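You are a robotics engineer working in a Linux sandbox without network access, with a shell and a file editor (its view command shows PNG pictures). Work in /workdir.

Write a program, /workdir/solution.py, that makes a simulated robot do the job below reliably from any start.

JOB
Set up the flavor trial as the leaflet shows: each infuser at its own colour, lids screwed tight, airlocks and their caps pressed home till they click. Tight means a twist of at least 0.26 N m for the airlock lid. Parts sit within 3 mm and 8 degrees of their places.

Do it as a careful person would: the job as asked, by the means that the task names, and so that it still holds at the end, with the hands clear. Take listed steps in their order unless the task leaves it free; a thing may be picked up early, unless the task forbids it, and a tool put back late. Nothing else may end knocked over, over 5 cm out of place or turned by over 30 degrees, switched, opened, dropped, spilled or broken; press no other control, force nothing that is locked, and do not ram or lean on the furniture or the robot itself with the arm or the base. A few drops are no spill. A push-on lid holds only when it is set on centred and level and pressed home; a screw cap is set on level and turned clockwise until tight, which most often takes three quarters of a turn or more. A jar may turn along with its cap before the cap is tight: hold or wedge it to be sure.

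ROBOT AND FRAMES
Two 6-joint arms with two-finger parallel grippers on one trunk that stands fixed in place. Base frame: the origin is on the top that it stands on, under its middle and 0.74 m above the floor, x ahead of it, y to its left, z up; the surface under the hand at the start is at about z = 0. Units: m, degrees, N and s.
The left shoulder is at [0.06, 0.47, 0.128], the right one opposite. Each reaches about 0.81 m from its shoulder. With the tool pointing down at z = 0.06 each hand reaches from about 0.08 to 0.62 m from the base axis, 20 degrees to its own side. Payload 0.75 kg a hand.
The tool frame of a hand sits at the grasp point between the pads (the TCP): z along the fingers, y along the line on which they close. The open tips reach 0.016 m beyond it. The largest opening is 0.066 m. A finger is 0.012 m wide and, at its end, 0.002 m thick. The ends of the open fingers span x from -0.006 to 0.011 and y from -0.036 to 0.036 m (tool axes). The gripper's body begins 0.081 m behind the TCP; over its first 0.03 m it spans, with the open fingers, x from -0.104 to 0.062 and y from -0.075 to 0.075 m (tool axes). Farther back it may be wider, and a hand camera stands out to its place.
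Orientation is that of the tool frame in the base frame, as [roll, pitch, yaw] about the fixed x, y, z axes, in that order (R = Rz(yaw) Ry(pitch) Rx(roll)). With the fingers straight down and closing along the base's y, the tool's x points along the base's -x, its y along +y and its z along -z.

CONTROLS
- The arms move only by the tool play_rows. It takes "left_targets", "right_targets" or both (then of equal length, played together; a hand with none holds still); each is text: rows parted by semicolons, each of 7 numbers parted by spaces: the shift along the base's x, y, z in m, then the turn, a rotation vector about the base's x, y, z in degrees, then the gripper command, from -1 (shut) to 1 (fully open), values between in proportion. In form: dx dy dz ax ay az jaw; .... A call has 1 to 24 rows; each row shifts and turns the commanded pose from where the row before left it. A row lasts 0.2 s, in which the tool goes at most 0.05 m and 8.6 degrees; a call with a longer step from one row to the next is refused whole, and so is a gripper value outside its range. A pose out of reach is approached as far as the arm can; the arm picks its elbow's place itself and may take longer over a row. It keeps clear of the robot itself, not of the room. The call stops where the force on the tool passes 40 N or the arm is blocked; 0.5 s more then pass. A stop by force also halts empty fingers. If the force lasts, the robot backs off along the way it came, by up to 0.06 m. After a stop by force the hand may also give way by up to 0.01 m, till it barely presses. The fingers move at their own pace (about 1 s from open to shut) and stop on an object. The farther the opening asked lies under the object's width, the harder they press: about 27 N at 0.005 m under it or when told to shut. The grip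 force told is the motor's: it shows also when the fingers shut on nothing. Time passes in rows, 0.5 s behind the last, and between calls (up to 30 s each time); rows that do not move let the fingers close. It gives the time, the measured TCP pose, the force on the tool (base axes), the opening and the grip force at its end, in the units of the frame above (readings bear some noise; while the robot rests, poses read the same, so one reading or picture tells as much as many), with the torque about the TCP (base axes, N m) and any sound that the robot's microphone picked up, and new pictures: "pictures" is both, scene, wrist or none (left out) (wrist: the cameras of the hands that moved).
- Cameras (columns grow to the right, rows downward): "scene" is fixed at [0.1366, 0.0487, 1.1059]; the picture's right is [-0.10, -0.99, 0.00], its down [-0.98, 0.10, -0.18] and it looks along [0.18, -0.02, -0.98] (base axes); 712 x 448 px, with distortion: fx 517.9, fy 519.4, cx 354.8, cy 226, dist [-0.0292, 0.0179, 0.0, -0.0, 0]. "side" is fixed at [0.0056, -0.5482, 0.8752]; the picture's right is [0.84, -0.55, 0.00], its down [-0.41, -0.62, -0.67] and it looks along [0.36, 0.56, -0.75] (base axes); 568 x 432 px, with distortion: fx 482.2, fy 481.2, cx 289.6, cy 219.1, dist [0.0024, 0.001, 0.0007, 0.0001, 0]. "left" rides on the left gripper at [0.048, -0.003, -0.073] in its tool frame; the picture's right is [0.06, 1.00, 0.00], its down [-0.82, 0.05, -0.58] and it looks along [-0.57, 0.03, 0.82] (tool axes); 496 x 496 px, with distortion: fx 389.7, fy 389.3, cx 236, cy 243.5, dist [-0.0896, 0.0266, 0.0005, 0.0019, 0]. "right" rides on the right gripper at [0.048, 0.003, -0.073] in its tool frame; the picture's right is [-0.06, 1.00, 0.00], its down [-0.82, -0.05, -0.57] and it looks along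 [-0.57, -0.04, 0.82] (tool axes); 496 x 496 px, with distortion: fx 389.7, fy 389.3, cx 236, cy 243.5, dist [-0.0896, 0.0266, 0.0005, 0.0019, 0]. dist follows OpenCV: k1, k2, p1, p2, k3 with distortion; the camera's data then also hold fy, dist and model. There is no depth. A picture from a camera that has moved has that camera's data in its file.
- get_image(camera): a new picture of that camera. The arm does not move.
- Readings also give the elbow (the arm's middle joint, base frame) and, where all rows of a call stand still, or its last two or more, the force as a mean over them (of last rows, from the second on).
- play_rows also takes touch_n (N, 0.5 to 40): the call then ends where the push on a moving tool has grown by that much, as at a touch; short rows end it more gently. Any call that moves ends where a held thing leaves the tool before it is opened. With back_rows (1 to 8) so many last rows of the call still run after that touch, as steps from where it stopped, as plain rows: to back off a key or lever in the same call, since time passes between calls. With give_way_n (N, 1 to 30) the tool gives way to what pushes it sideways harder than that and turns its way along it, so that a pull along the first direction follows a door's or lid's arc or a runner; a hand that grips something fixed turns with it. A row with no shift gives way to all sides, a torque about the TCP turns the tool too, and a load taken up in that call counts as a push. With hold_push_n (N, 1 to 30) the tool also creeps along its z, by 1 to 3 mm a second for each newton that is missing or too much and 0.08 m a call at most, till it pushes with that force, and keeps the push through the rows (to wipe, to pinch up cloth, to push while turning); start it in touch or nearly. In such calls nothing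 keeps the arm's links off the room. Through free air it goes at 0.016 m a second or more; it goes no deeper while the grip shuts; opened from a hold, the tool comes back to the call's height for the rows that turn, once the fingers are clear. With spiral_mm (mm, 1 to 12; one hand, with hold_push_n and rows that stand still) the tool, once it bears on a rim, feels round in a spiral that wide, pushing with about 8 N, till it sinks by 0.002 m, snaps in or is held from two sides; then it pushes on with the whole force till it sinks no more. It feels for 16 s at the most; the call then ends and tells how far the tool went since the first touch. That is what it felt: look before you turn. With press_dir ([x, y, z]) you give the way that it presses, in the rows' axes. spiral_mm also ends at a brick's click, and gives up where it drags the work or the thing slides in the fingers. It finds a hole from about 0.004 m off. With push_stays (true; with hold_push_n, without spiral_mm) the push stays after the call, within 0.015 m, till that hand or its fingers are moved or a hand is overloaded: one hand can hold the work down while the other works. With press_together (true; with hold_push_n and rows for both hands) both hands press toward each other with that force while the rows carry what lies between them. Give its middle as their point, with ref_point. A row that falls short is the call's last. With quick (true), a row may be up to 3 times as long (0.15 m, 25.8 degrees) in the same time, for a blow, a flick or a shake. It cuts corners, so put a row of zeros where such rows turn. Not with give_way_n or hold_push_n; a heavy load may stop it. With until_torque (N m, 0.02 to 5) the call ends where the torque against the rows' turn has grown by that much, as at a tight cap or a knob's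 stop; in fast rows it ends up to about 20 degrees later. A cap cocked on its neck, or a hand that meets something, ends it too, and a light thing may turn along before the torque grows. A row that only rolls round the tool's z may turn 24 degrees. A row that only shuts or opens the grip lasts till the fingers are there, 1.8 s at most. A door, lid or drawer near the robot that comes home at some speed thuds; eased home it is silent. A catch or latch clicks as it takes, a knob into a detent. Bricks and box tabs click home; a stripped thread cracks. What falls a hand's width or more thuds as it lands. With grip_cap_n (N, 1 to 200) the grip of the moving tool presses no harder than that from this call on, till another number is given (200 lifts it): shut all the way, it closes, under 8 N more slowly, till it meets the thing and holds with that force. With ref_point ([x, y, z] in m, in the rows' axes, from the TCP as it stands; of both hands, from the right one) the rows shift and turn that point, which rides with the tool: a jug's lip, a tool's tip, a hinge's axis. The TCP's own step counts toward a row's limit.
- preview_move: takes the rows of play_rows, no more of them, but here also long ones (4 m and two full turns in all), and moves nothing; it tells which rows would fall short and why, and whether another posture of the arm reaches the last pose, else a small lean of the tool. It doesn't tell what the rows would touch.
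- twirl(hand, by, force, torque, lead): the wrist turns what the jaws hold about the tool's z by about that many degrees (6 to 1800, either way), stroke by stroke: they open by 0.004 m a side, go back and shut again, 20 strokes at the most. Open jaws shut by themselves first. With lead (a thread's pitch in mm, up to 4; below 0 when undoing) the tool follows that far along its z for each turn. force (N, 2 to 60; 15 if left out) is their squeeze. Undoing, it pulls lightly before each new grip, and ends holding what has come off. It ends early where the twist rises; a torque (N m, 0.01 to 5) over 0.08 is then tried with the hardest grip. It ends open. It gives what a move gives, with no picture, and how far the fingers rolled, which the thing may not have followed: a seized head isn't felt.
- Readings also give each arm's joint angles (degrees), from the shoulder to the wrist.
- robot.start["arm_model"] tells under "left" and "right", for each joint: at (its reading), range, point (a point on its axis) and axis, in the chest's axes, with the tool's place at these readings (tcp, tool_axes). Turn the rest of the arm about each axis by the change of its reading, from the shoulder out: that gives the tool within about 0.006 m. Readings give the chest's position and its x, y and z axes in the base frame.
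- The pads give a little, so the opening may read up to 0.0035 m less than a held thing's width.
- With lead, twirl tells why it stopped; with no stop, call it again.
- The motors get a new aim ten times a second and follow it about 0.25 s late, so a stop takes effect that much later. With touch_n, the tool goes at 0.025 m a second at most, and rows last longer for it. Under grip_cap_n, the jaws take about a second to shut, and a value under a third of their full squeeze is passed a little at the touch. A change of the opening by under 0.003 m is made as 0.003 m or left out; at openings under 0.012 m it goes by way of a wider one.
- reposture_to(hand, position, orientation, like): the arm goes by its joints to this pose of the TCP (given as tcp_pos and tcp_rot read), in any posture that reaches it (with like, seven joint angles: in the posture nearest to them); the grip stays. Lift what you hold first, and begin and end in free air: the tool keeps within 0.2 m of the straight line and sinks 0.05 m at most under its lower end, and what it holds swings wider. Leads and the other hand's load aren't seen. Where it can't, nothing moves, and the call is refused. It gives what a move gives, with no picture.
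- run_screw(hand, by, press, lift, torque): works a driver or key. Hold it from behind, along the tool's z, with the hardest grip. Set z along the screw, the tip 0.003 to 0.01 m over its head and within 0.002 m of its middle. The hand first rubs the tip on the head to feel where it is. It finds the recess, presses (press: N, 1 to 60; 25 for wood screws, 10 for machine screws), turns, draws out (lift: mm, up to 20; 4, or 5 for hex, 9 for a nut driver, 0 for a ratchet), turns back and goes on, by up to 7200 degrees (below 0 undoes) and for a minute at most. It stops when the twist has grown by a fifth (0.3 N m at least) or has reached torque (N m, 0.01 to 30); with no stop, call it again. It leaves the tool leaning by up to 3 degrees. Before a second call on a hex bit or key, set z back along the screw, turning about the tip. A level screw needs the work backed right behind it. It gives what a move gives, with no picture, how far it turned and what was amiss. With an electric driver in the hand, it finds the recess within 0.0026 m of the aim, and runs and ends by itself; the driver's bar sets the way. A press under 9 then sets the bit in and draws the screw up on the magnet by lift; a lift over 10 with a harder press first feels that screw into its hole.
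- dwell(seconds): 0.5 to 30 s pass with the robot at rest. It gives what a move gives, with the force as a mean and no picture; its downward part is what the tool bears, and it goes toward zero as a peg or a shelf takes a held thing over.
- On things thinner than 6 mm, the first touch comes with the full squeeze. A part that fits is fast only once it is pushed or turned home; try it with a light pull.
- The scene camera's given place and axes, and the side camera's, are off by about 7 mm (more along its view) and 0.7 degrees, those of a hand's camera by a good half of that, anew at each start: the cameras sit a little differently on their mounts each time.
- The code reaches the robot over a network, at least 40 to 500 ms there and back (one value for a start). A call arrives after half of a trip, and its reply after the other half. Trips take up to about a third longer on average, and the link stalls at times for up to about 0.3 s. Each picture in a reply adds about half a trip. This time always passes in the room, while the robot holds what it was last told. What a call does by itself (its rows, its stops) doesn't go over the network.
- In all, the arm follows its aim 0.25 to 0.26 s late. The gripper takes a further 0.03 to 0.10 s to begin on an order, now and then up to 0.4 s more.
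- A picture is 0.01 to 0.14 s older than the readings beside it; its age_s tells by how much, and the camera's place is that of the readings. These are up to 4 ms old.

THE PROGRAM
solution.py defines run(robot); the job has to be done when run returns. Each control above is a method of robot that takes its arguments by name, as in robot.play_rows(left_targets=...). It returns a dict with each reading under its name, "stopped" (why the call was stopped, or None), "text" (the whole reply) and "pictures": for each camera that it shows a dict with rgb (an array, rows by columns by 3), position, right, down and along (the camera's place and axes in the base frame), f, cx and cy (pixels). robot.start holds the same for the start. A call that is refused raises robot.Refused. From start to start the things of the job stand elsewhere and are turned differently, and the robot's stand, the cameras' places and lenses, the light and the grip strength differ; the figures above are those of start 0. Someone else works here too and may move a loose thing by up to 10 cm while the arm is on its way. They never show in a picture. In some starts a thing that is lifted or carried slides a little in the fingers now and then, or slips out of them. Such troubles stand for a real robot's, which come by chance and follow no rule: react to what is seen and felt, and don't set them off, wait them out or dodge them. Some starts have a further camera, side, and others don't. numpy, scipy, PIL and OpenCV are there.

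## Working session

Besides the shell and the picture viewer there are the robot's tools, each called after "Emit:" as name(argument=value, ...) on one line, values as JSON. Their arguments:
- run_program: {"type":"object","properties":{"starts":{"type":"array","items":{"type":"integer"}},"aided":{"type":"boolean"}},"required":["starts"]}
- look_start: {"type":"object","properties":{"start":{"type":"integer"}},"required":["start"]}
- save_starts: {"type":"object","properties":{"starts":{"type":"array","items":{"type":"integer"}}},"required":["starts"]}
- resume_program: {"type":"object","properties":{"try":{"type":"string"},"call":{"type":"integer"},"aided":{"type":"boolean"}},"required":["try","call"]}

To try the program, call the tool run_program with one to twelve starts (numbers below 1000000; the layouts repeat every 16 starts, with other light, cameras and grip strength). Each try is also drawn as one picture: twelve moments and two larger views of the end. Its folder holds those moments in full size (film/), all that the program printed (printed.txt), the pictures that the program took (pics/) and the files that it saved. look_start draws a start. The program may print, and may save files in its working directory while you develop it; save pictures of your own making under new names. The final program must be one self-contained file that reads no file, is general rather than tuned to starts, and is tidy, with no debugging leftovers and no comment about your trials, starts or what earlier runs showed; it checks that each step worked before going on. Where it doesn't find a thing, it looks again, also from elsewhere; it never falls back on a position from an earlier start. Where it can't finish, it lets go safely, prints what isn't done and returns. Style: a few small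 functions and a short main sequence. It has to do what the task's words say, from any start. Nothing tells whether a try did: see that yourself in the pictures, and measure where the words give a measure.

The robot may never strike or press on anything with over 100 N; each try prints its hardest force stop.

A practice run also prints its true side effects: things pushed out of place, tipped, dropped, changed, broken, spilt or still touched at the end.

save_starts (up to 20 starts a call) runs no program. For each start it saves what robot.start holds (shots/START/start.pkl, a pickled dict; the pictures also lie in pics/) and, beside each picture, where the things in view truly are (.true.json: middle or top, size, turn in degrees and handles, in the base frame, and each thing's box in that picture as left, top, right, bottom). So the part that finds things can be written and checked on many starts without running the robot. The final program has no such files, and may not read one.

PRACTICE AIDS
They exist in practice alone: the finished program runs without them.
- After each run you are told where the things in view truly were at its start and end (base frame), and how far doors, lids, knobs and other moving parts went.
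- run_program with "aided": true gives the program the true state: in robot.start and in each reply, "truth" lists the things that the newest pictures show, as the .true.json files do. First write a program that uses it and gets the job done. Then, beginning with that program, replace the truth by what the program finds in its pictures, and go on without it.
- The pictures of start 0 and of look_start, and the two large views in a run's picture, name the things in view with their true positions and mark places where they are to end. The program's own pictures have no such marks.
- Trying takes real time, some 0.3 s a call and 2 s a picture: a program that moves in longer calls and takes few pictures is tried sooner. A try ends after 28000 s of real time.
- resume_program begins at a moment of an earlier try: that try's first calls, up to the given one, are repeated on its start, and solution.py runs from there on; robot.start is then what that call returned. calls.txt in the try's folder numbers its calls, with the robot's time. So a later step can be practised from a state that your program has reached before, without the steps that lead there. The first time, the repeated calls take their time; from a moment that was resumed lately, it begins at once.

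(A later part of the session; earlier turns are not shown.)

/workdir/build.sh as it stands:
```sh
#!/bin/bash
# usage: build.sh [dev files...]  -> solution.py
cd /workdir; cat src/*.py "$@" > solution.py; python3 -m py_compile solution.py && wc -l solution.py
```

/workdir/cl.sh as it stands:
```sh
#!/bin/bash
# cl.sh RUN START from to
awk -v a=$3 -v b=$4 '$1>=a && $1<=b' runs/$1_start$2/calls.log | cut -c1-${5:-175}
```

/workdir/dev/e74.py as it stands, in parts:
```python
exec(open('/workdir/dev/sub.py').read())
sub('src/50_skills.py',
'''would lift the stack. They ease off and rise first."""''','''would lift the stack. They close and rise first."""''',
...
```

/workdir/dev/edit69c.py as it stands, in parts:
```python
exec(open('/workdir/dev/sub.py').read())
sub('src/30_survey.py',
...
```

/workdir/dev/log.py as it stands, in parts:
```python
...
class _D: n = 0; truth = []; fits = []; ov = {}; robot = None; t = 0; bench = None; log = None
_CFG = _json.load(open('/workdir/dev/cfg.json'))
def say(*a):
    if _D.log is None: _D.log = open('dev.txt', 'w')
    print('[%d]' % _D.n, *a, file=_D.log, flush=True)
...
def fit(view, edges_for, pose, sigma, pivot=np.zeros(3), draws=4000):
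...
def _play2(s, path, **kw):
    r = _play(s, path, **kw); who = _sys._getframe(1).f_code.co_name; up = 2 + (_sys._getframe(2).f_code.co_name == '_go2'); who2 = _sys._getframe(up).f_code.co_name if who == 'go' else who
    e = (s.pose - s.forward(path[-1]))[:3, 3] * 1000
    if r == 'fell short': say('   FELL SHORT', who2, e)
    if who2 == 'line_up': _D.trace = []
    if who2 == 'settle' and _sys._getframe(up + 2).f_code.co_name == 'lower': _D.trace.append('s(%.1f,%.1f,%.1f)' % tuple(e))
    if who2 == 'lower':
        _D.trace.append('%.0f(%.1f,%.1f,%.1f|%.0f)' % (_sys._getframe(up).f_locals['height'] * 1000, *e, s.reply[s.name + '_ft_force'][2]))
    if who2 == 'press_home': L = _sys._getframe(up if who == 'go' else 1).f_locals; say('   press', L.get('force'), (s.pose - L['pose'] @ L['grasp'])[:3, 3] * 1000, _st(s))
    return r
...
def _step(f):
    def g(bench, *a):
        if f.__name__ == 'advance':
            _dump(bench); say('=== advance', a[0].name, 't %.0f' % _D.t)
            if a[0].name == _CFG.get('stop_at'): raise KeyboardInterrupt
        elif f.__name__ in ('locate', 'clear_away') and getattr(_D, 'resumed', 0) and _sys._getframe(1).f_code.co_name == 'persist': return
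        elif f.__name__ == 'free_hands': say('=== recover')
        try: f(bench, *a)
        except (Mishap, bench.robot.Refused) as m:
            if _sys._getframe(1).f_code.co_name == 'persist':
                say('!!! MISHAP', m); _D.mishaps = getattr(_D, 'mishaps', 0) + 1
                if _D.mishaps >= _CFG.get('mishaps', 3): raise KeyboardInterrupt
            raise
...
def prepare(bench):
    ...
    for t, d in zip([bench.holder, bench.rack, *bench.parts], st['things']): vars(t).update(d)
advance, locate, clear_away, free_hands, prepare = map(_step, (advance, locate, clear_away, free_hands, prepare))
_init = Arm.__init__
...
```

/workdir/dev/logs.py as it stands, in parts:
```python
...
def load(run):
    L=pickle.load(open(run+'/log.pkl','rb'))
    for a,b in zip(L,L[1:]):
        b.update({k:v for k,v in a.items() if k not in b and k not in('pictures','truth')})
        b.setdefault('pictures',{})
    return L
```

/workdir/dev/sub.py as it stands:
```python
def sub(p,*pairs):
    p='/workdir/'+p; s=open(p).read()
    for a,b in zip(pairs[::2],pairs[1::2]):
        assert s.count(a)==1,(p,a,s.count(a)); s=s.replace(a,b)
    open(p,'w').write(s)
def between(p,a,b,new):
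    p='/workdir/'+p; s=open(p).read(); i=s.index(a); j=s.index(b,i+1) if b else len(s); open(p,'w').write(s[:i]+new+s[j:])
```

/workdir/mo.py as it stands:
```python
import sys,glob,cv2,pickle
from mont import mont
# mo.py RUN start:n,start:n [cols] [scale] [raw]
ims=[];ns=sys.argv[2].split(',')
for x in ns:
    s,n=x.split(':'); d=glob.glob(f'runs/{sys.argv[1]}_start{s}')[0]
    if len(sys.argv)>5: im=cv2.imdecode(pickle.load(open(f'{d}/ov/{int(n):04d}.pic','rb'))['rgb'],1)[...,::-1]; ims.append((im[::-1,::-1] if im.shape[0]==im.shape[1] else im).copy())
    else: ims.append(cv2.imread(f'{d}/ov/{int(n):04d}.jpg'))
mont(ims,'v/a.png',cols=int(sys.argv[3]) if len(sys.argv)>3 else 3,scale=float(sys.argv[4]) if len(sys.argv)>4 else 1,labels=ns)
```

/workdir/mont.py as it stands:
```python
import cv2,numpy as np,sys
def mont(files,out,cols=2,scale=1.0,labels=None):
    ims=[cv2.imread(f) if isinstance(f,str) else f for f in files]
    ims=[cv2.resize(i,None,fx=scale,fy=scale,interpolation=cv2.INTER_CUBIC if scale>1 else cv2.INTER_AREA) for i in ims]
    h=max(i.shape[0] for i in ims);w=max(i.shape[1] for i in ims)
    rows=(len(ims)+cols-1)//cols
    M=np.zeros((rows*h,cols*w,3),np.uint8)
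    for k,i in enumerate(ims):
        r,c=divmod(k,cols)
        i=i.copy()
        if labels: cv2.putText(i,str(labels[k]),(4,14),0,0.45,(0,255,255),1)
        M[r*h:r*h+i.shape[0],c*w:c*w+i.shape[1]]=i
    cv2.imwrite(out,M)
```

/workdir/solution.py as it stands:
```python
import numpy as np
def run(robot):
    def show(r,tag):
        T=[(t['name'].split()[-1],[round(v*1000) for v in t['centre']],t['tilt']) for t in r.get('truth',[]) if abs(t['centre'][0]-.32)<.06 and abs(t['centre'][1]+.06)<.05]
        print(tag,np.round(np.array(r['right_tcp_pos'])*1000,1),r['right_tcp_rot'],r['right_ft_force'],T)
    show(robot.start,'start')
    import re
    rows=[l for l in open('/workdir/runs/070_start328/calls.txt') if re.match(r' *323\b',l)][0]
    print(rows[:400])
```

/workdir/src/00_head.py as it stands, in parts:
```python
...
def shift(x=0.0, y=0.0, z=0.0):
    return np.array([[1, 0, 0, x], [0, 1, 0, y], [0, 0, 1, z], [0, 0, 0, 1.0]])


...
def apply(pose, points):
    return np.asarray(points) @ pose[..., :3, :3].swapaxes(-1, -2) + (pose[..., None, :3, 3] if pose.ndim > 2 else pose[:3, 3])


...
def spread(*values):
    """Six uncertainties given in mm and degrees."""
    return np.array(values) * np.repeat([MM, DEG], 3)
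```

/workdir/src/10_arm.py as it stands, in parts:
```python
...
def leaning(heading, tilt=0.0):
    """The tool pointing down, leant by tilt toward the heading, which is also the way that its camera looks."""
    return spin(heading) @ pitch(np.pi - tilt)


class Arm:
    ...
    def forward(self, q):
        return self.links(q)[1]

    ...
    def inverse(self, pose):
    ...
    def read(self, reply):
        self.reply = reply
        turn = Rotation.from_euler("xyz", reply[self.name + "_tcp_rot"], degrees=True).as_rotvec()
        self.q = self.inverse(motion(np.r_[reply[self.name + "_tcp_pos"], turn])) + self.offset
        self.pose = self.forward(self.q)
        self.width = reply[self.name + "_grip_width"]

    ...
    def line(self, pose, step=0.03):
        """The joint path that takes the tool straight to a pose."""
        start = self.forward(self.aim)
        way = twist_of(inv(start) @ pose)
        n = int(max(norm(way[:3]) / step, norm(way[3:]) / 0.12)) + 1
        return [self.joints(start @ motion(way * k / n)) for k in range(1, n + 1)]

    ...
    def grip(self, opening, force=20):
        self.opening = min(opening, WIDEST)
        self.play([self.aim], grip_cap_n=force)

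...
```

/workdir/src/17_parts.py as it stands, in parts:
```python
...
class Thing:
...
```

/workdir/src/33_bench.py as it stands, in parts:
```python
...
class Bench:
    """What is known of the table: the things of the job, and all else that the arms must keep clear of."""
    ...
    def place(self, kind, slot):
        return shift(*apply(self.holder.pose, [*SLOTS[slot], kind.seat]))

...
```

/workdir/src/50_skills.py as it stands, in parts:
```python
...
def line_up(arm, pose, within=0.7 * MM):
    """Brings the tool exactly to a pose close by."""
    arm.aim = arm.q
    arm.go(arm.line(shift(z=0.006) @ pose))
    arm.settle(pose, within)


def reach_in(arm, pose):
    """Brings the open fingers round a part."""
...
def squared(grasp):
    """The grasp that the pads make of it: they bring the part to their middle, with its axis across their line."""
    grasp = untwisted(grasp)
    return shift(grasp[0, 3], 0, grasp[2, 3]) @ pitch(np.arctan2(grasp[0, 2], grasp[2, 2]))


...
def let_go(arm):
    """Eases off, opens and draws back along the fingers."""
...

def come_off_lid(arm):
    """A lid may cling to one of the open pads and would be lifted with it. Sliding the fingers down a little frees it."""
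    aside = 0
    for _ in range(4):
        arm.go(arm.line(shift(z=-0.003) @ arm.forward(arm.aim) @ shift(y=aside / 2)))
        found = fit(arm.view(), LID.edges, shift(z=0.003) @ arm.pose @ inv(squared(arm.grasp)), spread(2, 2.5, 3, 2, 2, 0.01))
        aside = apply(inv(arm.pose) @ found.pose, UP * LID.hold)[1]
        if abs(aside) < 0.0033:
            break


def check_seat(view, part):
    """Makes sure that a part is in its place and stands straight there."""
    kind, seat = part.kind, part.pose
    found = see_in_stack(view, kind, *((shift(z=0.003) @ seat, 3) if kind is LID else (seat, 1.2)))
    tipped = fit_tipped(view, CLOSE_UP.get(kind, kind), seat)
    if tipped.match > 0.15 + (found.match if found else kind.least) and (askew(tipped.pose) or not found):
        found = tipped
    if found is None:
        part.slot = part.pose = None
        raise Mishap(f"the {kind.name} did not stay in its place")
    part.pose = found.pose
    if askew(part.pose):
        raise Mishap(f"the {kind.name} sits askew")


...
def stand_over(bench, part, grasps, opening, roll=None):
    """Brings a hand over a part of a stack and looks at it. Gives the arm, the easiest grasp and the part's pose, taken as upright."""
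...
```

```bash
cd /workdir && cat > dev/edit71.py <<'E'
exec(open('/workdir/dev/sub.py').read())
sub('src/50_skills.py',
'''    """A lid may cling to one of the open pads and would be lifted with it. Sliding the fingers down a little frees it."""
''','''    """A lid may cling to one of the open pads and would be lifted with it. Sliding the fingers down and over frees it."""
''',
'''        if abs(aside) < 0.0033:
            break
''','''        if abs(aside) < 0.0033 and stays_behind(arm, found.pose):
            break


def stays_behind(arm, lid):
    """Draws back by less than a pocket is deep and tells whether the lid has stayed. If it has come along, it is brought back."""
    low, on_hand = arm.forward(arm.aim), inv(arm.pose) @ lid
    arm.go(arm.line(low @ shift(z=-0.013)))
    view = arm.view()
    stayed, lifted = (fit(view, LID.edges, pose, spread(1.5, 1.5, 1.5, 1, 1, 0.01), draws=1000).match for pose in (lid, arm.pose @ on_hand))
    if lifted > stayed:
        arm.go(arm.line(low))
    return lifted <= stayed
''')
sub('dev/log.py',
"            if a[0].name == _CFG.get('stop_at'): raise KeyboardInterrupt","            if a[0].name == _CFG.get('stop_at') or _D.n > _CFG.get('stop_after', 1e9): raise KeyboardInterrupt",
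"f.__name__ in ('locate', 'clear_away') and","f.__name__ in ('look_closer', 'locate', 'clear_away') and",
"advance, locate, clear_away, free_hands, prepare = map(_step, (advance, locate, clear_away, free_hands, prepare))","advance, look_closer, locate, clear_away, free_hands, prepare = map(_step, (advance, look_closer, locate, clear_away, free_hands, prepare))")
E
python3 dev/edit71.py; echo '{"mishaps":2,"resume":["070_start328",294],"stop_after":300}' > dev/cfg.json; ./build.sh dev/log.py
```

```text
1699 solution.py
```

Emit:
resume_program(try="070_start328", call=294, aided=true)

```text
start 328: the program ran to its end; ended at 556 s after 37 calls; force stops 0; side effects: none; picture: runs/071_start328/film.png
truly, at the start (base frame, m): jar holder middle [0.32, 0.016, 0.017], turned -91.0 degrees; trial jar middle [0.36, 0.405, 0.048], turned -80.0 degrees; ginger infuser middle [0.504, 0.379, 0.024], turned -116.0 degrees; airlock bell middle [0.115, -0.104, 0.019], turned 174.0 degrees; trial jar middle [0.596, 0.24, 0.048], turned -110.0 degrees; berry infuser middle [0.269, 0.269, 0.024], turned 80.0 degrees; airlock bell middle [0.465, -0.158, 0.019], turned 108.0 degrees; trial jar middle [0.113, 0.28, 0.048], turned -108.0 degrees; mint infuser middle [0.391, 0.295, 0.024], turned 65.0 degrees; airlock bell middle [0.518, 0.095, 0.019], turned 99.0 degrees; stick thermometer middle [0.45, -0.062, 0.067], turned -77.0 degrees; airlock lid middle [0.201, -0.196, 0.011], turned -3.0 degrees; airlock body middle [0.511, 0.162, 0.018], turned 24.0 degrees; airlock cap middle [0.1, 0.064, 0.006], turned 164.0 degrees; airlock lid middle [0.286, -0.258, 0.011], turned -90.0 degrees; airlock body middle [0.48, 0.221, 0.018], turned 66.0 degrees
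truly, at the end (base frame, m): jar holder middle [0.319, 0.015, 0.017], turned -91.0 degrees; trial jar middle [0.325, 0.134, 0.056], turned -84.0 degrees; ginger infuser middle [0.325, 0.134, 0.083], turned -114.0 degrees; airlock bell middle [0.115, -0.104, 0.019], turned 174.0 degrees; trial jar middle [0.322, -0.056, 0.056], turned -149.0 degrees; berry infuser middle [0.323, 0.037, 0.083], turned 81.0 degrees; airlock bell middle [0.465, -0.158, 0.019], turned 108.0 degrees; trial jar middle [0.323, 0.038, 0.056], turned -108.0 degrees; mint infuser middle [0.323, -0.056, 0.083], turned 169.0 degrees; airlock bell middle [0.518, 0.095, 0.019], turned 99.0 degrees; stick thermometer middle [0.45, -0.062, 0.067], turned -77.0 degrees; airlock lid middle [0.201, -0.196, 0.011], turned -3.0 degrees; airlock body middle [0.511, 0.162, 0.018], turned 24.0 degrees; airlock cap middle [0.1, 0.064, 0.006], turned 164.0 degrees; airlock lid middle [0.286, -0.258, 0.011], turned -90.0 degrees; airlock body middle [0.48, 0.221, 0.018], turned 66.0 degrees
```

```bash
cd /workdir && cat runs/071_start328/dev.txt | cut -c1-220; ./cl.sh 071 328 305 335 200
```

```text
[294] === advance lid t 0
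[294] pick_up lid right slot 2 tilt 0 head -50 open 66 cost 1.2 turn True at [ 380. -264.   11.]
[300]   fit examine lid 0.73/1.00 moved [-1.1 -3.8 -1. ] tilt 0.1
[306]   fit examine lid 0.68/1.00 moved [-0.  -0.  -0.2] tilt 0.2
[306]   fit examine lid 0.39/1.00 moved [-0.   0.1 -4.8] tilt 179.8
[307] reach_in -> [ 0.2 -0.5 -1.5] F [2.5 1.1 3.6] Mz 0.00 w 66.0 g 0
[308] pick_up -> lid right slot 2 tilt 0 head -50 open 66 cost 0.6 turn True at [ 378.9 -267.8    9.7] F [2.9 1.7 4. ] Mz 0.04 w 54.8 g 20 grasp off [2.5 0.  9. ]
[311]   fit see_held lid 0.61/0.90 moved [ 0.3  0.1 -0.6] tilt 0.6
[311]   fit see_place holder 0.73/0.12 moved [-0.9 -2.7 -1.5] tilt 0.0 | err [ 0.8 -3.1 -1.5] tilt 0
[311]   fit see_place infuser 0.70/0.84 moved [-0.3 -1.2 -0.2] tilt 0.9 | err [ 0.1 -3.6 -1.7] tilt 0
[322] lower -> None s(-0.5,-3.2,-3.0) s(0.9,1.6,7.7) s(0.5,-0.2,2.6) s(0.9,-0.4,2.2) 108(-0.1,-0.5,1.5|5) 104(-0.8,-0.2,2.4|3) 101(-0.8,0.2,2.8|4) 97(-0.3,0.7,3.3|4) 94(-0.5,1.1,5.0|12) 90(-0.8,0.9,8.4|14)
[323]   fit see_held lid 0.63/0.90 moved [0.2 0.1 0. ] tilt 0.8
[327]   fit come_off_lid lid 0.64/0.96 moved [2.5 1.9 0.7] tilt 0.5
[329]   fit stays_behind lid 0.65/0.97 moved [ 0.2 -0.2 -0.6] tilt 0.5
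[329]   fit stays_behind lid 0.26/0.96 moved [-0.6  0.6 -3.8] tilt 0.0
[331]   fit check_seat lid 0.77/1.00 moved [1.2 1.4 3.9] tilt 0.5
[331]   fit check_seat lid 0.78/1.00 moved [1.2 1.5 3. ] tilt 0.6
[331] === advance lid t 555
[331] END t 555 real 80 cpu 4 mem 244
305 r settle<line_up [ 381.9 -263.5   47.7] F [ 2.1 -0.4  3.3] w 66.0
307 r reach_in<pick_up [ 380.7 -264.2   22.3] F [2.5 1.1 3.6] w 66.0
308 r grip<pick_up [ 380.  -264.5   21.3] F [2.9 1.7 4. ] w 54.8
309 r travel<put_in [266.9  21.4 162.7] F [ -7.1 -17.   -5.8] w 54.8
310 r travel<put_in [270.7  20.6 141.9] F [ 8.2 18.6  3.5] w 54.8 hol[319, 16, 17]/0/-91
312 r line_up<lower [320.9 -57.  141.9] F [ 8.4 12.5  1.3] w 54.8 inf[322, -57, 83]/0/170 jar[322, -57, 56]/0/-149
313 r settle<line_up [319.1 -61.  131.2] F [6.  7.4 2.2] w 54.8 inf[322, -57, 83]/0/170 jar[322, -57, 56]/0/-149
314 r settle<line_up [320.4 -56.3 141.9] F [1.1 2.2 4.5] w 54.8 inf[322, -57, 83]/0/170 jar[322, -57, 56]/0/-149
315 r settle<line_up [320.  -58.1 136.8] F [2.6 2.5 3.1] w 54.8 inf[322, -57, 83]/0/170 jar[322, -57, 56]/0/-149
316 r settle<line_up [320.4 -58.3 136.4] F [ 0.1 -1.2  1.9] w 54.8 inf[322, -57, 83]/0/170 jar[322, -57, 56]/0/-149
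317 r lower<feel_in [319.4 -58.3 132.2] F [2.5 2.4 4.7] w 54.8 inf[322, -57, 83]/0/170 jar[322, -57, 56]/0/-149
318 r lower<feel_in [318.8 -58.  129.6] F [1.6 1.5 3.4] w 54.8 inf[322, -57, 83]/0/170 jar[322, -57, 56]/0/-149
319 r lower<feel_in [318.8 -57.6 126.5] F [1.2 1.7 3.7] w 54.5 inf[322, -57, 83]/0/170 jar[322, -57, 56]/0/-149
320 r lower<feel_in [319.3 -57.1 123.5] F [0.9 1.9 3.7] w 54.5 inf[322, -57, 83]/0/169 jar[322, -57, 56]/0/-149
321 r lower<feel_in [319.1 -56.7 121.7] F [ 6.1  6.7 11.7] w 54.5 inf[322, -57, 83]/0/169 jar[321, -57, 56]/0/-149
322 r lower<feel_in [318.9 -56.9 121.6] F [ 6.3  6.3 13.5] w 54.5 inf[322, -57, 83]/0/169 jar[321, -57, 56]/0/-149
324 r relax<let_go [318.9 -57.1 121.9] F [7.3 8.  3.8] w 54.5 inf[322, -57, 83]/0/169 jar[321, -57, 56]/0/-149
325 r grip<let_go [318.7 -57.2 121.4] F [5.5 7.1 1.7] w 65.7 inf[323, -56, 83]/0/169 jar[322, -56, 56]/0/-149
326 r come_off_lid<let_go [318.3 -57.8 118.2] F [4.2 5.3 3. ] w 65.7 inf[323, -56, 83]/0/169 jar[322, -56, 56]/0/-149
328 r stays_behind<come_off_lid [318.  -58.  128.5] F [ 0.7 -1.  -4.9] w 65.7 inf[323, -56, 83]/0/169 jar[322, -56, 56]/0/-149
330 r let_go<put_in [318.  -58.5 182.3] F [ 0.2  0.2 -5.6] w 65.7 inf[323, -56, 83]/0/169 jar[322, -56, 56]/0/-149
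```

```bash
cd /workdir && cat > dev/y1.py <<'E'


def _run(robot):
    bench = Bench(robot); _CFG['resume'] = ['070_start328', 294]
    globals()['_D'].bench = bench
    prepare(bench); _D.n = 322
    arm = bench.arms[1]; arm.read(robot.start); arm.parked = False; arm.opening = WIDEST
    before = arm.inverse(shift(.001, .0013, .0035) @ arm.pose); arm.aim = arm.inverse(shift(.001, .0013, .0005) @ arm.pose)
    arm.slack = np.sign(arm.aim - before) * FRICTION_BAND * np.minimum(abs(arm.aim - before) / (0.3 * DEG), 1)
    arm.command = arm.forward(arm.aim + arm.slack - arm.offset)
    F = _pk.load(open('/workdir/runs/070_start328/fits.pkl', 'rb')); lid = [f for f in F if f['n'] == 322][-1]['pose']
    arm.grasp = inv([f for f in F if f['n'] == 318][-1]['pose']) @ (shift(.001, .0015, .0033) @ arm.pose)
    say('aside', apply(inv(arm.pose) @ lid, UP * LID.hold) * 1000)
    if _CFG.get('mode') == 'old':
        arm.go(arm.line(arm.pose @ shift(z=-STANDOFF))[:1]); arm.view()
        for _ in range(3): arm.go(arm.line(arm.forward(arm.aim) @ shift(z=-.004))); arm.view()
        return
    ok = stays_behind(arm, lid); say('stays', ok)
    if not ok: come_off_lid(arm)
    arm.go(arm.line(arm.pose @ shift(z=-STANDOFF)))
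    check_seat(arm.view(), Thing(LID, 'white', bench.place(LID, 2), 2))
E
cat build.sh; echo '{"mishaps":2,"mode":"new"}' > dev/cfg.json; cat src/*.py dev/log.py dev/y1.py > solution.py; python3 -c "import ast;ast.parse(open('/workdir/solution.py').read())"
```

```text
#!/bin/bash
# usage: build.sh [dev files...]  -> solution.py
cd /workdir; cat src/*.py "$@" > solution.py; python3 -m py_compile solution.py && wc -l solution.py
```

Emit:
resume_program(try="070_start328", call=322, aided=true)

```text
start 328: the program ran to its end; ended at 552 s after 9 calls; force stops 0; side effects: none; picture: runs/072_start328/film.png
truly, at the start (base frame, m): jar holder middle [0.32, 0.016, 0.017], turned -91.0 degrees; trial jar middle [0.36, 0.405, 0.048], turned -80.0 degrees; ginger infuser middle [0.504, 0.379, 0.024], turned -116.0 degrees; airlock bell middle [0.115, -0.104, 0.019], turned 174.0 degrees; trial jar middle [0.596, 0.24, 0.048], turned -110.0 degrees; berry infuser middle [0.269, 0.269, 0.024], turned 80.0 degrees; airlock bell middle [0.465, -0.158, 0.019], turned 108.0 degrees; trial jar middle [0.113, 0.28, 0.048], turned -108.0 degrees; mint infuser middle [0.391, 0.295, 0.024], turned 65.0 degrees; airlock bell middle [0.518, 0.095, 0.019], turned 99.0 degrees; stick thermometer middle [0.45, -0.062, 0.067], turned -77.0 degrees; airlock lid middle [0.201, -0.196, 0.011], turned -3.0 degrees; airlock body middle [0.511, 0.162, 0.018], turned 24.0 degrees; airlock cap middle [0.1, 0.064, 0.006], turned 164.0 degrees; airlock lid middle [0.286, -0.258, 0.011], turned -90.0 degrees; airlock body middle [0.48, 0.221, 0.018], turned 66.0 degrees
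truly, at the end (base frame, m): jar holder middle [0.319, 0.016, 0.017], turned -91.0 degrees; trial jar middle [0.325, 0.134, 0.056], turned -84.0 degrees; ginger infuser middle [0.325, 0.134, 0.083], turned -114.0 degrees; airlock bell middle [0.115, -0.104, 0.019], turned 174.0 degrees; trial jar middle [0.322, -0.057, 0.056], turned -150.0 degrees; berry infuser middle [0.323, 0.037, 0.083], turned 81.0 degrees; airlock bell middle [0.465, -0.158, 0.019], turned 108.0 degrees; trial jar middle [0.323, 0.038, 0.056], turned -108.0 degrees; mint infuser middle [0.322, -0.057, 0.083], turned 171.0 degrees; airlock bell middle [0.518, 0.095, 0.019], turned 99.0 degrees; stick thermometer middle [0.451, -0.062, 0.067], turned -77.0 degrees; airlock lid middle [0.201, -0.196, 0.011], turned -3.0 degrees; airlock body middle [0.511, 0.162, 0.018], turned 24.0 degrees; airlock cap middle [0.1, 0.064, 0.006], turned 164.0 degrees; airlock lid middle [0.286, -0.258, 0.011], turned -90.0 degrees; airlock body middle [0.48, 0.221, 0.018], turned 66.0 degrees
Traceback (most recent call last):
  File "solution.py", line 1695, in run
    try: _run(Recorder(robot))
         ~~~~^^^^^^^^^^^^^^^^^
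  File "solution.py", line 1720, in _run
    check_seat(arm.view(), Thing(LID, 'white', bench.place(LID, 2), 2))
    ~~~~~~~~~~^^^^^^^^^^^^^^^^^^^^^^^^^^^^^^^^^^^^^^^^^^^^^^^^^^^^^^^^^
  File "solution.py", line 1351, in check_seat
    raise Mishap(f"the {kind.name} did not stay in its place")
<run_path>.Mishap: the lid did not stay in its place
```

```bash
cd /workdir && d=$(ls -d runs/*_start328 | tail -1); echo $d; cut -c1-220 $d/dev.txt; cut -c1-200 $d/calls.log
```

```text
runs/072_start328
[322] aside [1.1 3.6 5.6]
[324]   fit stays_behind lid 0.11/0.98 moved [ 0.7 -2.1  1.3] tilt 0.8
[324]   fit stays_behind lid 0.13/0.94 moved [-3.5  0.9 -1.8] tilt 0.3
[325] stays False
[327]   fit come_off_lid lid 0.15/0.96 moved [ 2.2 -0.2  0.4] tilt 0.5
[329]   fit stays_behind lid 0.13/1.00 moved [ 0.9 -0.4  0.4] tilt 0.7
[329]   fit stays_behind lid 0.12/0.97 moved [-0.6  0.4 -1.6] tilt 0.8
[331]   fit check_seat lid 0.20/1.00 moved [-1.6  4.3 -1. ] tilt 2.7
[331]   fit check_seat lid 0.26/1.00 moved [-4.  -2.5 -9.6] tilt 16.5
[331] Traceback (most recent call last):
  File "solution.py", line 1695, in run
    try: _run(Recorder(robot))
         ~~~~^^^^^^^^^^^^^^^^^
  File "solution.py", line 1720, in _run
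    check_seat(arm.view(), Thing(LID, 'white', bench.place(LID, 2), 2))
    ~~~~~~~~~~^^^^^^^^^^^^^^^^^^^^^^^^^^^^^^^^^^^^^^^^^^^^^^^^^^^^^^^^^
  File "solution.py", line 1351, in check_seat
    raise Mishap(f"the {kind.name} did not stay in its place")
<run_path>.Mishap: the lid did not stay in its place

[331] END t 552 real 8 cpu 1 mem 179
323 r stays_behind<_run [316.7 -58.3 128.2] F [ 0.1  0.  -5.6] w 65.3 inf[322, -57, 83]/0/171 jar[322, -57, 56]/0/-150
325 r stays_behind<_run [315.9 -59.1 117.4] F [2.4 5.1 3.1] w 65.3 inf[322, -57, 83]/0/171 jar[322, -57, 56]/0/-150
326 r come_off_lid<_run [315.9 -58.8 115.1] F [1.2 3.2 4.4] w 65.3 inf[322, -57, 83]/0/171 jar[322, -57, 56]/0/-150
328 r stays_behind<come_off_lid [317.1 -57.7 127.2] F [-1.9 -0.8 -4.5] w 65.3 inf[322, -57, 83]/0/171 jar[322, -57, 56]/0/-150
330 r _run<run [316.8 -58.7 178.6] F [-0.7  0.3 -5.2] w 65.3 inf[322, -57, 83]/0/171 jar[322, -57, 56]/0/-150
```

```bash
cd /workdir && ls runs/072_start328/pics runs/072_start328/ov; python3 mo.py 072 328:324,328:327,328:329,328:331 4 0.8; cat runs/072_start328/calls.txt | tail -12
```

```text
runs/072_start328/ov:
0324.jpg
0324.pic
0327.jpg
0327.pic
0329.jpg
0329.pic
0331.jpg
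0331.pic

runs/072_start328/pics:
364_right.json
364_right.png
366_right.json
366_right.png
369_right.json
369_right.png
371_right.json
371_right.png
373_right.json
373_right.png
320 545.1 s play_rows
321 546.1 s play_rows
322 546.3 s get_image
323 547.3 s play_rows
324 547.5 s get_image
325 548.6 s play_rows
326 549.4 s play_rows
327 549.6 s get_image
328 550.7 s play_rows
329 550.9 s get_image
330 552.1 s play_rows
331 552.3 s get_image
```

View /workdir/v/a.png

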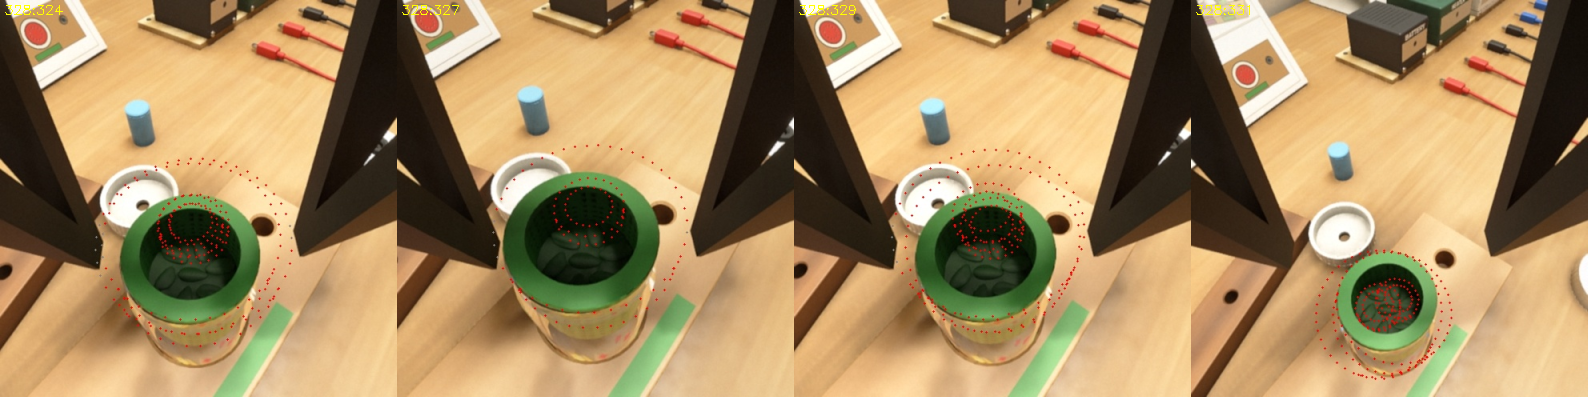

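```bash
cd /workdir && cat > dev/y2.py <<'E'


def _run(robot):
    bench = Bench(robot); _D.bench = bench
    prepare(bench)
    advance(bench, LID)
    lid = [p for p in bench.parts if p.kind is LID and p.slot is not None][0]
    for side, deep, shut in [(0, 3, 1), (5, 3, 0), (-5, 3, 0), (6.5, 5, 0), (-6.5, 5, 0), (8, 3, 0), (-8, 3, 0), (8, 7, 0), (-8, 7, 0)]:
        arm, grasp, pose = stand_over(bench, lid, [shift(z=0.018) @ leaning(0)], WIDEST)
        line_up(arm, shift(z=0.02) @ pose @ grasp, 1.2 * MM)
        reach_in(arm, shift(z=-deep * MM) @ pose @ grasp)
        arm.grasp = shift(z=-deep * MM) @ grasp
        if shut: arm.grip(0)
        else: arm.go(arm.line(arm.forward(arm.aim) @ shift(y=side * MM)))
        found = fit(arm.view(), LID.edges, arm.pose @ shift(y=-side * .6 * MM) @ inv(squared(arm.grasp)), spread(2, 2.5, 3, 2, 2, 0.01))
        say('TRIAL', side, deep, shut, 'aside %.1f' % (1000 * apply(inv(arm.pose) @ found.pose, UP * LID.hold)[1]))
        ok = stays_behind(arm, found.pose); say('stays', ok)
        if not ok:
            arm.grip(WIDEST); come_off_lid(arm)
        arm.go(arm.line(arm.pose @ shift(z=-STANDOFF)))
        check_seat(arm.view(), lid)
E
echo '{"mishaps":2,"resume":["070_start328",294]}' > dev/cfg.json; ./build.sh dev/log.py dev/y2.py
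```

```text
1720 solution.py
```

Emit:
resume_program(try="070_start328", call=294, aided=true)

```text
start 328: the program ran to its end; ended at 599 s after 86 calls; force stops 0; side effects: none; picture: runs/073_start328/film.png
truly, at the start (base frame, m): jar holder middle [0.32, 0.016, 0.017], turned -91.0 degrees; trial jar middle [0.36, 0.405, 0.048], turned -80.0 degrees; ginger infuser middle [0.504, 0.379, 0.024], turned -116.0 degrees; airlock bell middle [0.115, -0.104, 0.019], turned 174.0 degrees; trial jar middle [0.596, 0.24, 0.048], turned -110.0 degrees; berry infuser middle [0.269, 0.269, 0.024], turned 80.0 degrees; airlock bell middle [0.465, -0.158, 0.019], turned 108.0 degrees; trial jar middle [0.113, 0.28, 0.048], turned -108.0 degrees; mint infuser middle [0.391, 0.295, 0.024], turned 65.0 degrees; airlock bell middle [0.518, 0.095, 0.019], turned 99.0 degrees; stick thermometer middle [0.45, -0.062, 0.067], turned -77.0 degrees; airlock lid middle [0.201, -0.196, 0.011], turned -3.0 degrees; airlock body middle [0.511, 0.162, 0.018], turned 24.0 degrees; airlock cap middle [0.1, 0.064, 0.006], turned 164.0 degrees; airlock lid middle [0.286, -0.258, 0.011], turned -90.0 degrees; airlock body middle [0.48, 0.221, 0.018], turned 66.0 degrees
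truly, at the end (base frame, m): jar holder middle [0.319, 0.015, 0.017], turned -91.0 degrees; trial jar middle [0.324, 0.133, 0.056], turned -84.0 degrees; ginger infuser middle [0.325, 0.133, 0.083], turned -114.0 degrees; airlock bell middle [0.115, -0.104, 0.019], turned 174.0 degrees; trial jar middle [0.317, -0.062, 0.068], turned -148.0 degrees; berry infuser middle [0.322, 0.036, 0.083], turned 81.0 degrees; airlock bell middle [0.465, -0.158, 0.019], turned 108.0 degrees; trial jar middle [0.323, 0.037, 0.056], turned -108.0 degrees; mint infuser middle [0.313, -0.065, 0.094], turned 176.0 degrees; airlock bell middle [0.518, 0.095, 0.019], turned 99.0 degrees; stick thermometer middle [0.45, -0.062, 0.067], turned -77.0 degrees; airlock lid middle [0.201, -0.196, 0.011], turned -3.0 degrees; airlock body middle [0.511, 0.162, 0.018], turned 24.0 degrees; airlock cap middle [0.1, 0.064, 0.006], turned 164.0 degrees; airlock lid middle [0.286, -0.258, 0.011], turned -90.0 degrees; airlock body middle [0.48, 0.221, 0.018], turned 66.0 degrees
Traceback (most recent call last):
  File "solution.py", line 1695, in run
    try: _run(Recorder(robot))
         ~~~~^^^^^^^^^^^^^^^^^
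  File "solution.py", line 1720, in _run
    check_seat(arm.view(), lid)
    ~~~~~~~~~~^^^^^^^^^^^^^^^^^
  File "solution.py", line 1354, in check_seat
    raise Mishap(f"the {kind.name} sits askew")
<run_path>.Mishap: the lid sits askew
```

```bash
cd /workdir && d=$(ls -d runs/*_start328 | tail -1); echo $d; grep -E "TRIAL|stays|come_off|MISHAP|STOP|Error" $d/dev.txt | cut -c1-160; grep -E "stays_behind|come_off" $d/calls.log | cut -c1-170
```

```text
runs/073_start328
[324]   fit come_off_lid lid 0.64/0.95 moved [3.6 1.1 1.9] tilt 0.6
[326]   fit come_off_lid lid 0.62/0.95 moved [3.6 0.8 2.6] tilt 0.5
[328]   fit stays_behind lid 0.66/1.00 moved [ 0.3 -0.  -0.5] tilt 0.5
[328]   fit stays_behind lid 0.15/0.94 moved [-1.  -2.6  2. ] tilt 0.9
[341] TRIAL 0 3 1 aside 0.2
[343]   fit stays_behind lid 0.27/0.91 moved [ 1.1 -2.3 -1. ] tilt 1.0
[343]   fit stays_behind lid 0.62/0.86 moved [-0. -0. -0.] tilt 0.5
[344] stays False
[347]   fit come_off_lid lid 0.62/0.96 moved [ 2.2  0.2 -0.7] tilt 0.6
[349]   fit stays_behind lid 0.64/1.00 moved [-0.  -0.2 -0.1] tilt 0.5
[349]   fit stays_behind lid 0.21/0.97 moved [-1.9 -0.5 -3.8] tilt 0.6
[361] TRIAL 5 3 0 aside -3.2
[363]   fit stays_behind lid 0.64/0.98 moved [0.5 0.1 0.1] tilt 0.4
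[363]   fit stays_behind lid 0.62/0.97 moved [-0.3  0.4 -9.7] tilt 0.9
[363] stays True
[376] TRIAL -5 3 0 aside 4.6
[378]   fit stays_behind lid 0.64/0.95 moved [-2.  -1.3  1.8] tilt 1.6
[378]   fit stays_behind lid 0.63/0.95 moved [-0.1  0.6 -8.2] tilt 1.4
[378] stays True
323 r come_off_lid<let_go [316.3 -57.4 114.7] F [5.6 8.2 1.9] w 66.0 inf[322, -57, 83]/0/174 jar[322, -57, 56]/0/-149
325 r come_off_lid<let_go [316.1 -57.5 114.1] F [-6.2 -8.8 -2.4] w 66.0 inf[322, -57, 83]/0/174 jar[322, -57, 56]/0/-149
327 r stays_behind<come_off_lid [317.5 -55.4 127.1] F [-1.7 -1.7 -5. ] w 66.0 inf[322, -57, 83]/0/174 jar[322, -57, 56]/0/-149
342 r stays_behind<_run [316.2 -54.8 125.6] F [ 0.7  0.5 -8.8] w 54.5 inf[321, -58, 91]/0/175 jar[321, -58, 64]/0/-149
344 r stays_behind<_run [315.9 -54.8 118.8] F [2.1 3.7 1.4] w 54.5 inf[321, -58, 84]/0/175 jar[320, -58, 57]/0/-149
346 r come_off_lid<_run [315.6 -55.7 115.3] F [-1.6 -4.6  1.1] w 66.0 inf[321, -57, 83]/0/175 jar[321, -58, 56]/0/-149
348 r stays_behind<come_off_lid [316.6 -54.3 125.8] F [-0.3  0.2 -5.1] w 66.0 inf[321, -57, 83]/0/175 jar[321, -58, 56]/0/-149
362 r stays_behind<_run [319.1 -52.6 126.1] F [ 1.8  1.8 -4.6] w 66.0 inf[321, -57, 83]/0/175 jar[321, -58, 56]/0/-149
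377 r stays_behind<_run [311.7 -59.6 125.2] F [-0.2 -1.  -7.4] w 66.0 inf[320, -58, 84]/2/174 jar[320, -58, 57]/2/-149
```

```bash
cd /workdir && cp old/src_068/50_skills.py src/50_skills.py && cat > dev/edit74.py <<'E'
exec(open('/workdir/dev/sub.py').read())
s=open('src/50_skills.py').read()
a,b=s.index('def come_off_lid'),s.index('def check_seat')
s=s[:a]+'''def come_off_lid(arm):
    """A pad that touches the lid would lift it with its jar. The open fingers slide down a little, which frees a lid that clings,
    and then rise in short steps with the lid midway between them."""
    def aside():
        return apply(inv(arm.pose) @ lid, UP * LID.hold)[1]

    lid = arm.pose @ inv(squared(arm.grasp))
    for _ in range(4):
        arm.go(arm.line(shift(z=-0.003) @ arm.forward(arm.aim) @ shift(y=aside() / 2)))
        lid = fit(arm.view(), LID.edges, shift(z=0.003) @ arm.pose @ inv(squared(arm.grasp)), spread(2, 2.5, 3, 2, 2, 0.01)).pose
        if abs(aside()) < 0.0033:
            break
    for _ in range(4):
        arm.go(arm.line(arm.forward(arm.aim) @ shift(0, 0.6 * aside(), -0.006)))


'''+s[b:]
open('src/50_skills.py','w').write(s)
sub('dev/log.py',"    if who2 == 'line_up': _D.trace = []","    if who2 == 'come_off_lid': say('   off lid aside %.1f z %.1f' % (1000 * _sys._getframe(up).f_locals['aside'](), 1000 * s.pose[2, 3]))\n    if who2 == 'line_up': _D.trace = []")
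E
python3 dev/edit74.py; cat > dev/y2.py <<'E'


def _run(robot):
    bench = Bench(robot); _D.bench = bench
    prepare(bench)
    advance(bench, LID)
    lid = [p for p in bench.parts if p.kind is LID and p.slot is not None][0]
    for k, side in enumerate([2.5, -2.5, 3.5, -3.5, 5, -5, 6.5, -6.5] * 2):
        arm, grasp, pose = stand_over(bench, lid, [shift(z=0.018) @ leaning(0)], WIDEST, None if k < 8 else -155 * DEG + k * .6 - 4.8)
        line_up(arm, shift(z=0.02) @ pose @ grasp, 1.2 * MM)
        reach_in(arm, pose @ grasp)
        arm.grasp = grasp
        arm.go(arm.line(arm.forward(arm.aim) @ shift(y=side * MM)))
        say('TRIAL', side)
        arm.held = lid; let_go(arm)
        check_seat(arm.view(), lid)
E
./build.sh dev/log.py dev/y2.py
```

```text
1710 solution.py
```

Emit:
resume_program(try="070_start328", call=294, aided=true)

```text
start 328: the program ran to its end; ended at 868 s after 358 calls; force stops 0; side effects: none; picture: runs/074_start328/film.png
truly, at the start (base frame, m): jar holder middle [0.32, 0.016, 0.017], turned -91.0 degrees; trial jar middle [0.36, 0.405, 0.048], turned -80.0 degrees; ginger infuser middle [0.504, 0.379, 0.024], turned -116.0 degrees; airlock bell middle [0.115, -0.104, 0.019], turned 174.0 degrees; trial jar middle [0.596, 0.24, 0.048], turned -110.0 degrees; berry infuser middle [0.269, 0.269, 0.024], turned 80.0 degrees; airlock bell middle [0.465, -0.158, 0.019], turned 108.0 degrees; trial jar middle [0.113, 0.28, 0.048], turned -108.0 degrees; mint infuser middle [0.391, 0.295, 0.024], turned 65.0 degrees; airlock bell middle [0.518, 0.095, 0.019], turned 99.0 degrees; stick thermometer middle [0.45, -0.062, 0.067], turned -77.0 degrees; airlock lid middle [0.201, -0.196, 0.011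], turned -3.0 degrees; airlock body middle [0.511, 0.162, 0.018], turned 24.0 degrees; airlock cap middle [0.1, 0.064, 0.006], turned 164.0 degrees; airlock lid middle [0.286, -0.258, 0.011], turned -90.0 degrees; airlock body middle [0.48, 0.221, 0.018], turned 66.0 degrees
truly, at the end (base frame, m): jar holder middle [0.319, 0.015, 0.017], turned -91.0 degrees; trial jar middle [0.325, 0.134, 0.056], turned -84.0 degrees; ginger infuser middle [0.325, 0.134, 0.083], turned -114.0 degrees; airlock bell middle [0.115, -0.104, 0.019], turned 174.0 degrees; trial jar middle [0.322, -0.057, 0.056], turned -148.0 degrees; berry infuser middle [0.323, 0.037, 0.083], turned 81.0 degrees; airlock bell middle [0.465, -0.158, 0.019], turned 108.0 degrees; trial jar middle [0.323, 0.038, 0.056], turned -108.0 degrees; mint infuser middle [0.322, -0.056, 0.083], turned 171.0 degrees; airlock bell middle [0.518, 0.095, 0.019], turned 99.0 degrees; stick thermometer middle [0.45, -0.062, 0.067], turned -77.0 degrees; airlock lid middle [0.201, -0.196, 0.011], turned -3.0 degrees; airlock body middle [0.511, 0.162, 0.018], turned 24.0 degrees; airlock cap middle [0.1, 0.064, 0.006], turned 164.0 degrees; airlock lid middle [0.286, -0.258, 0.011], turned -90.0 degrees; airlock body middle [0.48, 0.221, 0.018], turned 66.0 degrees
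```

```bash
cd /workdir && d=$(ls -d runs/*_start328 | tail -1); echo $d; grep -E "TRIAL|off lid|fit come_off|MISHAP|STOP|Error" $d/dev.txt | sed -E 's/^\[[0-9]+\] +//; s/off lid aside ([-0-9.]+) z ([0-9.]+)/\1@\2/; s/fit come_off_lid lid ([0-9.]+).*/(fit \1)/' | tr '\n' ' ' | sed 's/TRIAL/\nTRIAL/g'; echo; grep -E "come_off|let_go" $d/calls.log | grep -o "jar\[[^]]*\]/[0-9]*" | sed -E 's/jar\[[0-9]+, -?[0-9]+, //' | sort | uniq -c
```

```text
runs/074_start328
1.4@110.3 (fit 0.63) 1.7@116.1 0.4@122.0 -0.1@129.4 -0.5@134.2 
TRIAL 2.5 0.6@110.6 (fit 0.62) 1.5@113.0 -0.3@120.7 0.4@126.1 0.2@131.6 
TRIAL -2.5 -0.5@113.6 (fit 0.63) 1.8@119.5 0.2@127.1 1.1@130.3 -0.0@135.3 
TRIAL 3.5 2.3@112.8 (fit 0.63) -1.0@119.9 -0.4@126.2 -0.2@132.2 -0.2@138.2 
TRIAL -3.5 0.2@112.8 (fit 0.63) 3.4@109.3 (fit 0.64) 1.3@115.7 0.7@122.9 0.6@125.8 -0.7@133.6 
TRIAL 5 1.0@110.1 (fit 0.62) -1.7@114.8 -0.3@120.5 -0.3@127.3 0.6@134.1 
TRIAL -5 -0.3@116.2 (fit 0.65) 2.0@111.8 (fit 0.61) 1.0@117.7 -0.3@124.9 0.2@128.0 0.6@129.4 
TRIAL 6.5 1.4@108.1 (fit 0.62) -1.3@113.0 -0.6@119.5 -0.6@125.2 0.6@131.1 
TRIAL -6.5 -1.5@113.9 (fit 0.61) 2.8@108.2 (fit 0.61) 0.3@113.7 0.6@117.5 -0.3@122.3 -0.2@128.2 
TRIAL 2.5 -0.0@113.6 (fit 0.64) -1.6@119.3 -0.6@126.1 0.8@131.9 0.6@134.8 
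TRIAL -2.5 -0.9@109.8 (fit 0.62) 1.5@115.0 0.7@120.0 0.1@125.5 0.3@131.6 
TRIAL 3.5 -0.4@111.7 (fit 0.64) -1.4@119.8 -0.2@125.7 -0.6@130.5 -0.6@134.8 
TRIAL -3.5 -0.4@108.1 (fit 0.64) 0.4@113.2 0.4@117.9 0.7@124.0 -0.8@130.6 
TRIAL 5 0.6@110.0 (fit 0.63) -4.4@108.5 (fit 0.66) -0.7@103.2 (fit 0.66) 0.1@109.7 0.6@115.8 0.2@117.8 0.2@123.5 
TRIAL -5 -0.0@113.2 (fit 0.68) 1.3@111.3 (fit 0.66) -0.3@117.3 -1.2@122.4 -0.8@125.0 -0.9@132.9 
TRIAL 6.5 -0.1@111.8 (fit 0.56) -3.4@105.5 (fit 0.57) -2.7@100.7 (fit 0.27) -0.1@105.8 -0.6@111.7 -0.6@117.9 -0.7@124.8 
TRIAL -6.5 -0.4@110.4 (fit 0.61) 2.7@107.7 (fit 0.58) 2.5@111.9 -0.4@118.7 -0.2@123.1 -1.2@128.4 
    142 56]/0
      3 56]/1
```

```bash
cd /workdir && cat build.sh && ./build.sh && python3 -m py_compile solution.py && wc solution.py && ls old | tail -20 && grep -n -i -E "debug|dev/|pickle|open\(|truth|TODO|start [0-9]|run [0-9]" solution.py | head -30
```

```text
#!/bin/bash
# usage: build.sh [dev files...]  -> solution.py
cd /workdir; cat src/*.py "$@" > solution.py; python3 -m py_compile solution.py && wc -l solution.py
1551 solution.py
 1551  9898 76895 solution.py
src_056
src_058
src_060
src_061
src_062
src_068
t1.py
t10.py
t11.py
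t12.py
t13.py
t14.py
t2.py
t3.py
t4.py
t5.py
t6.py
t7.py
t8.py
t9.py
```

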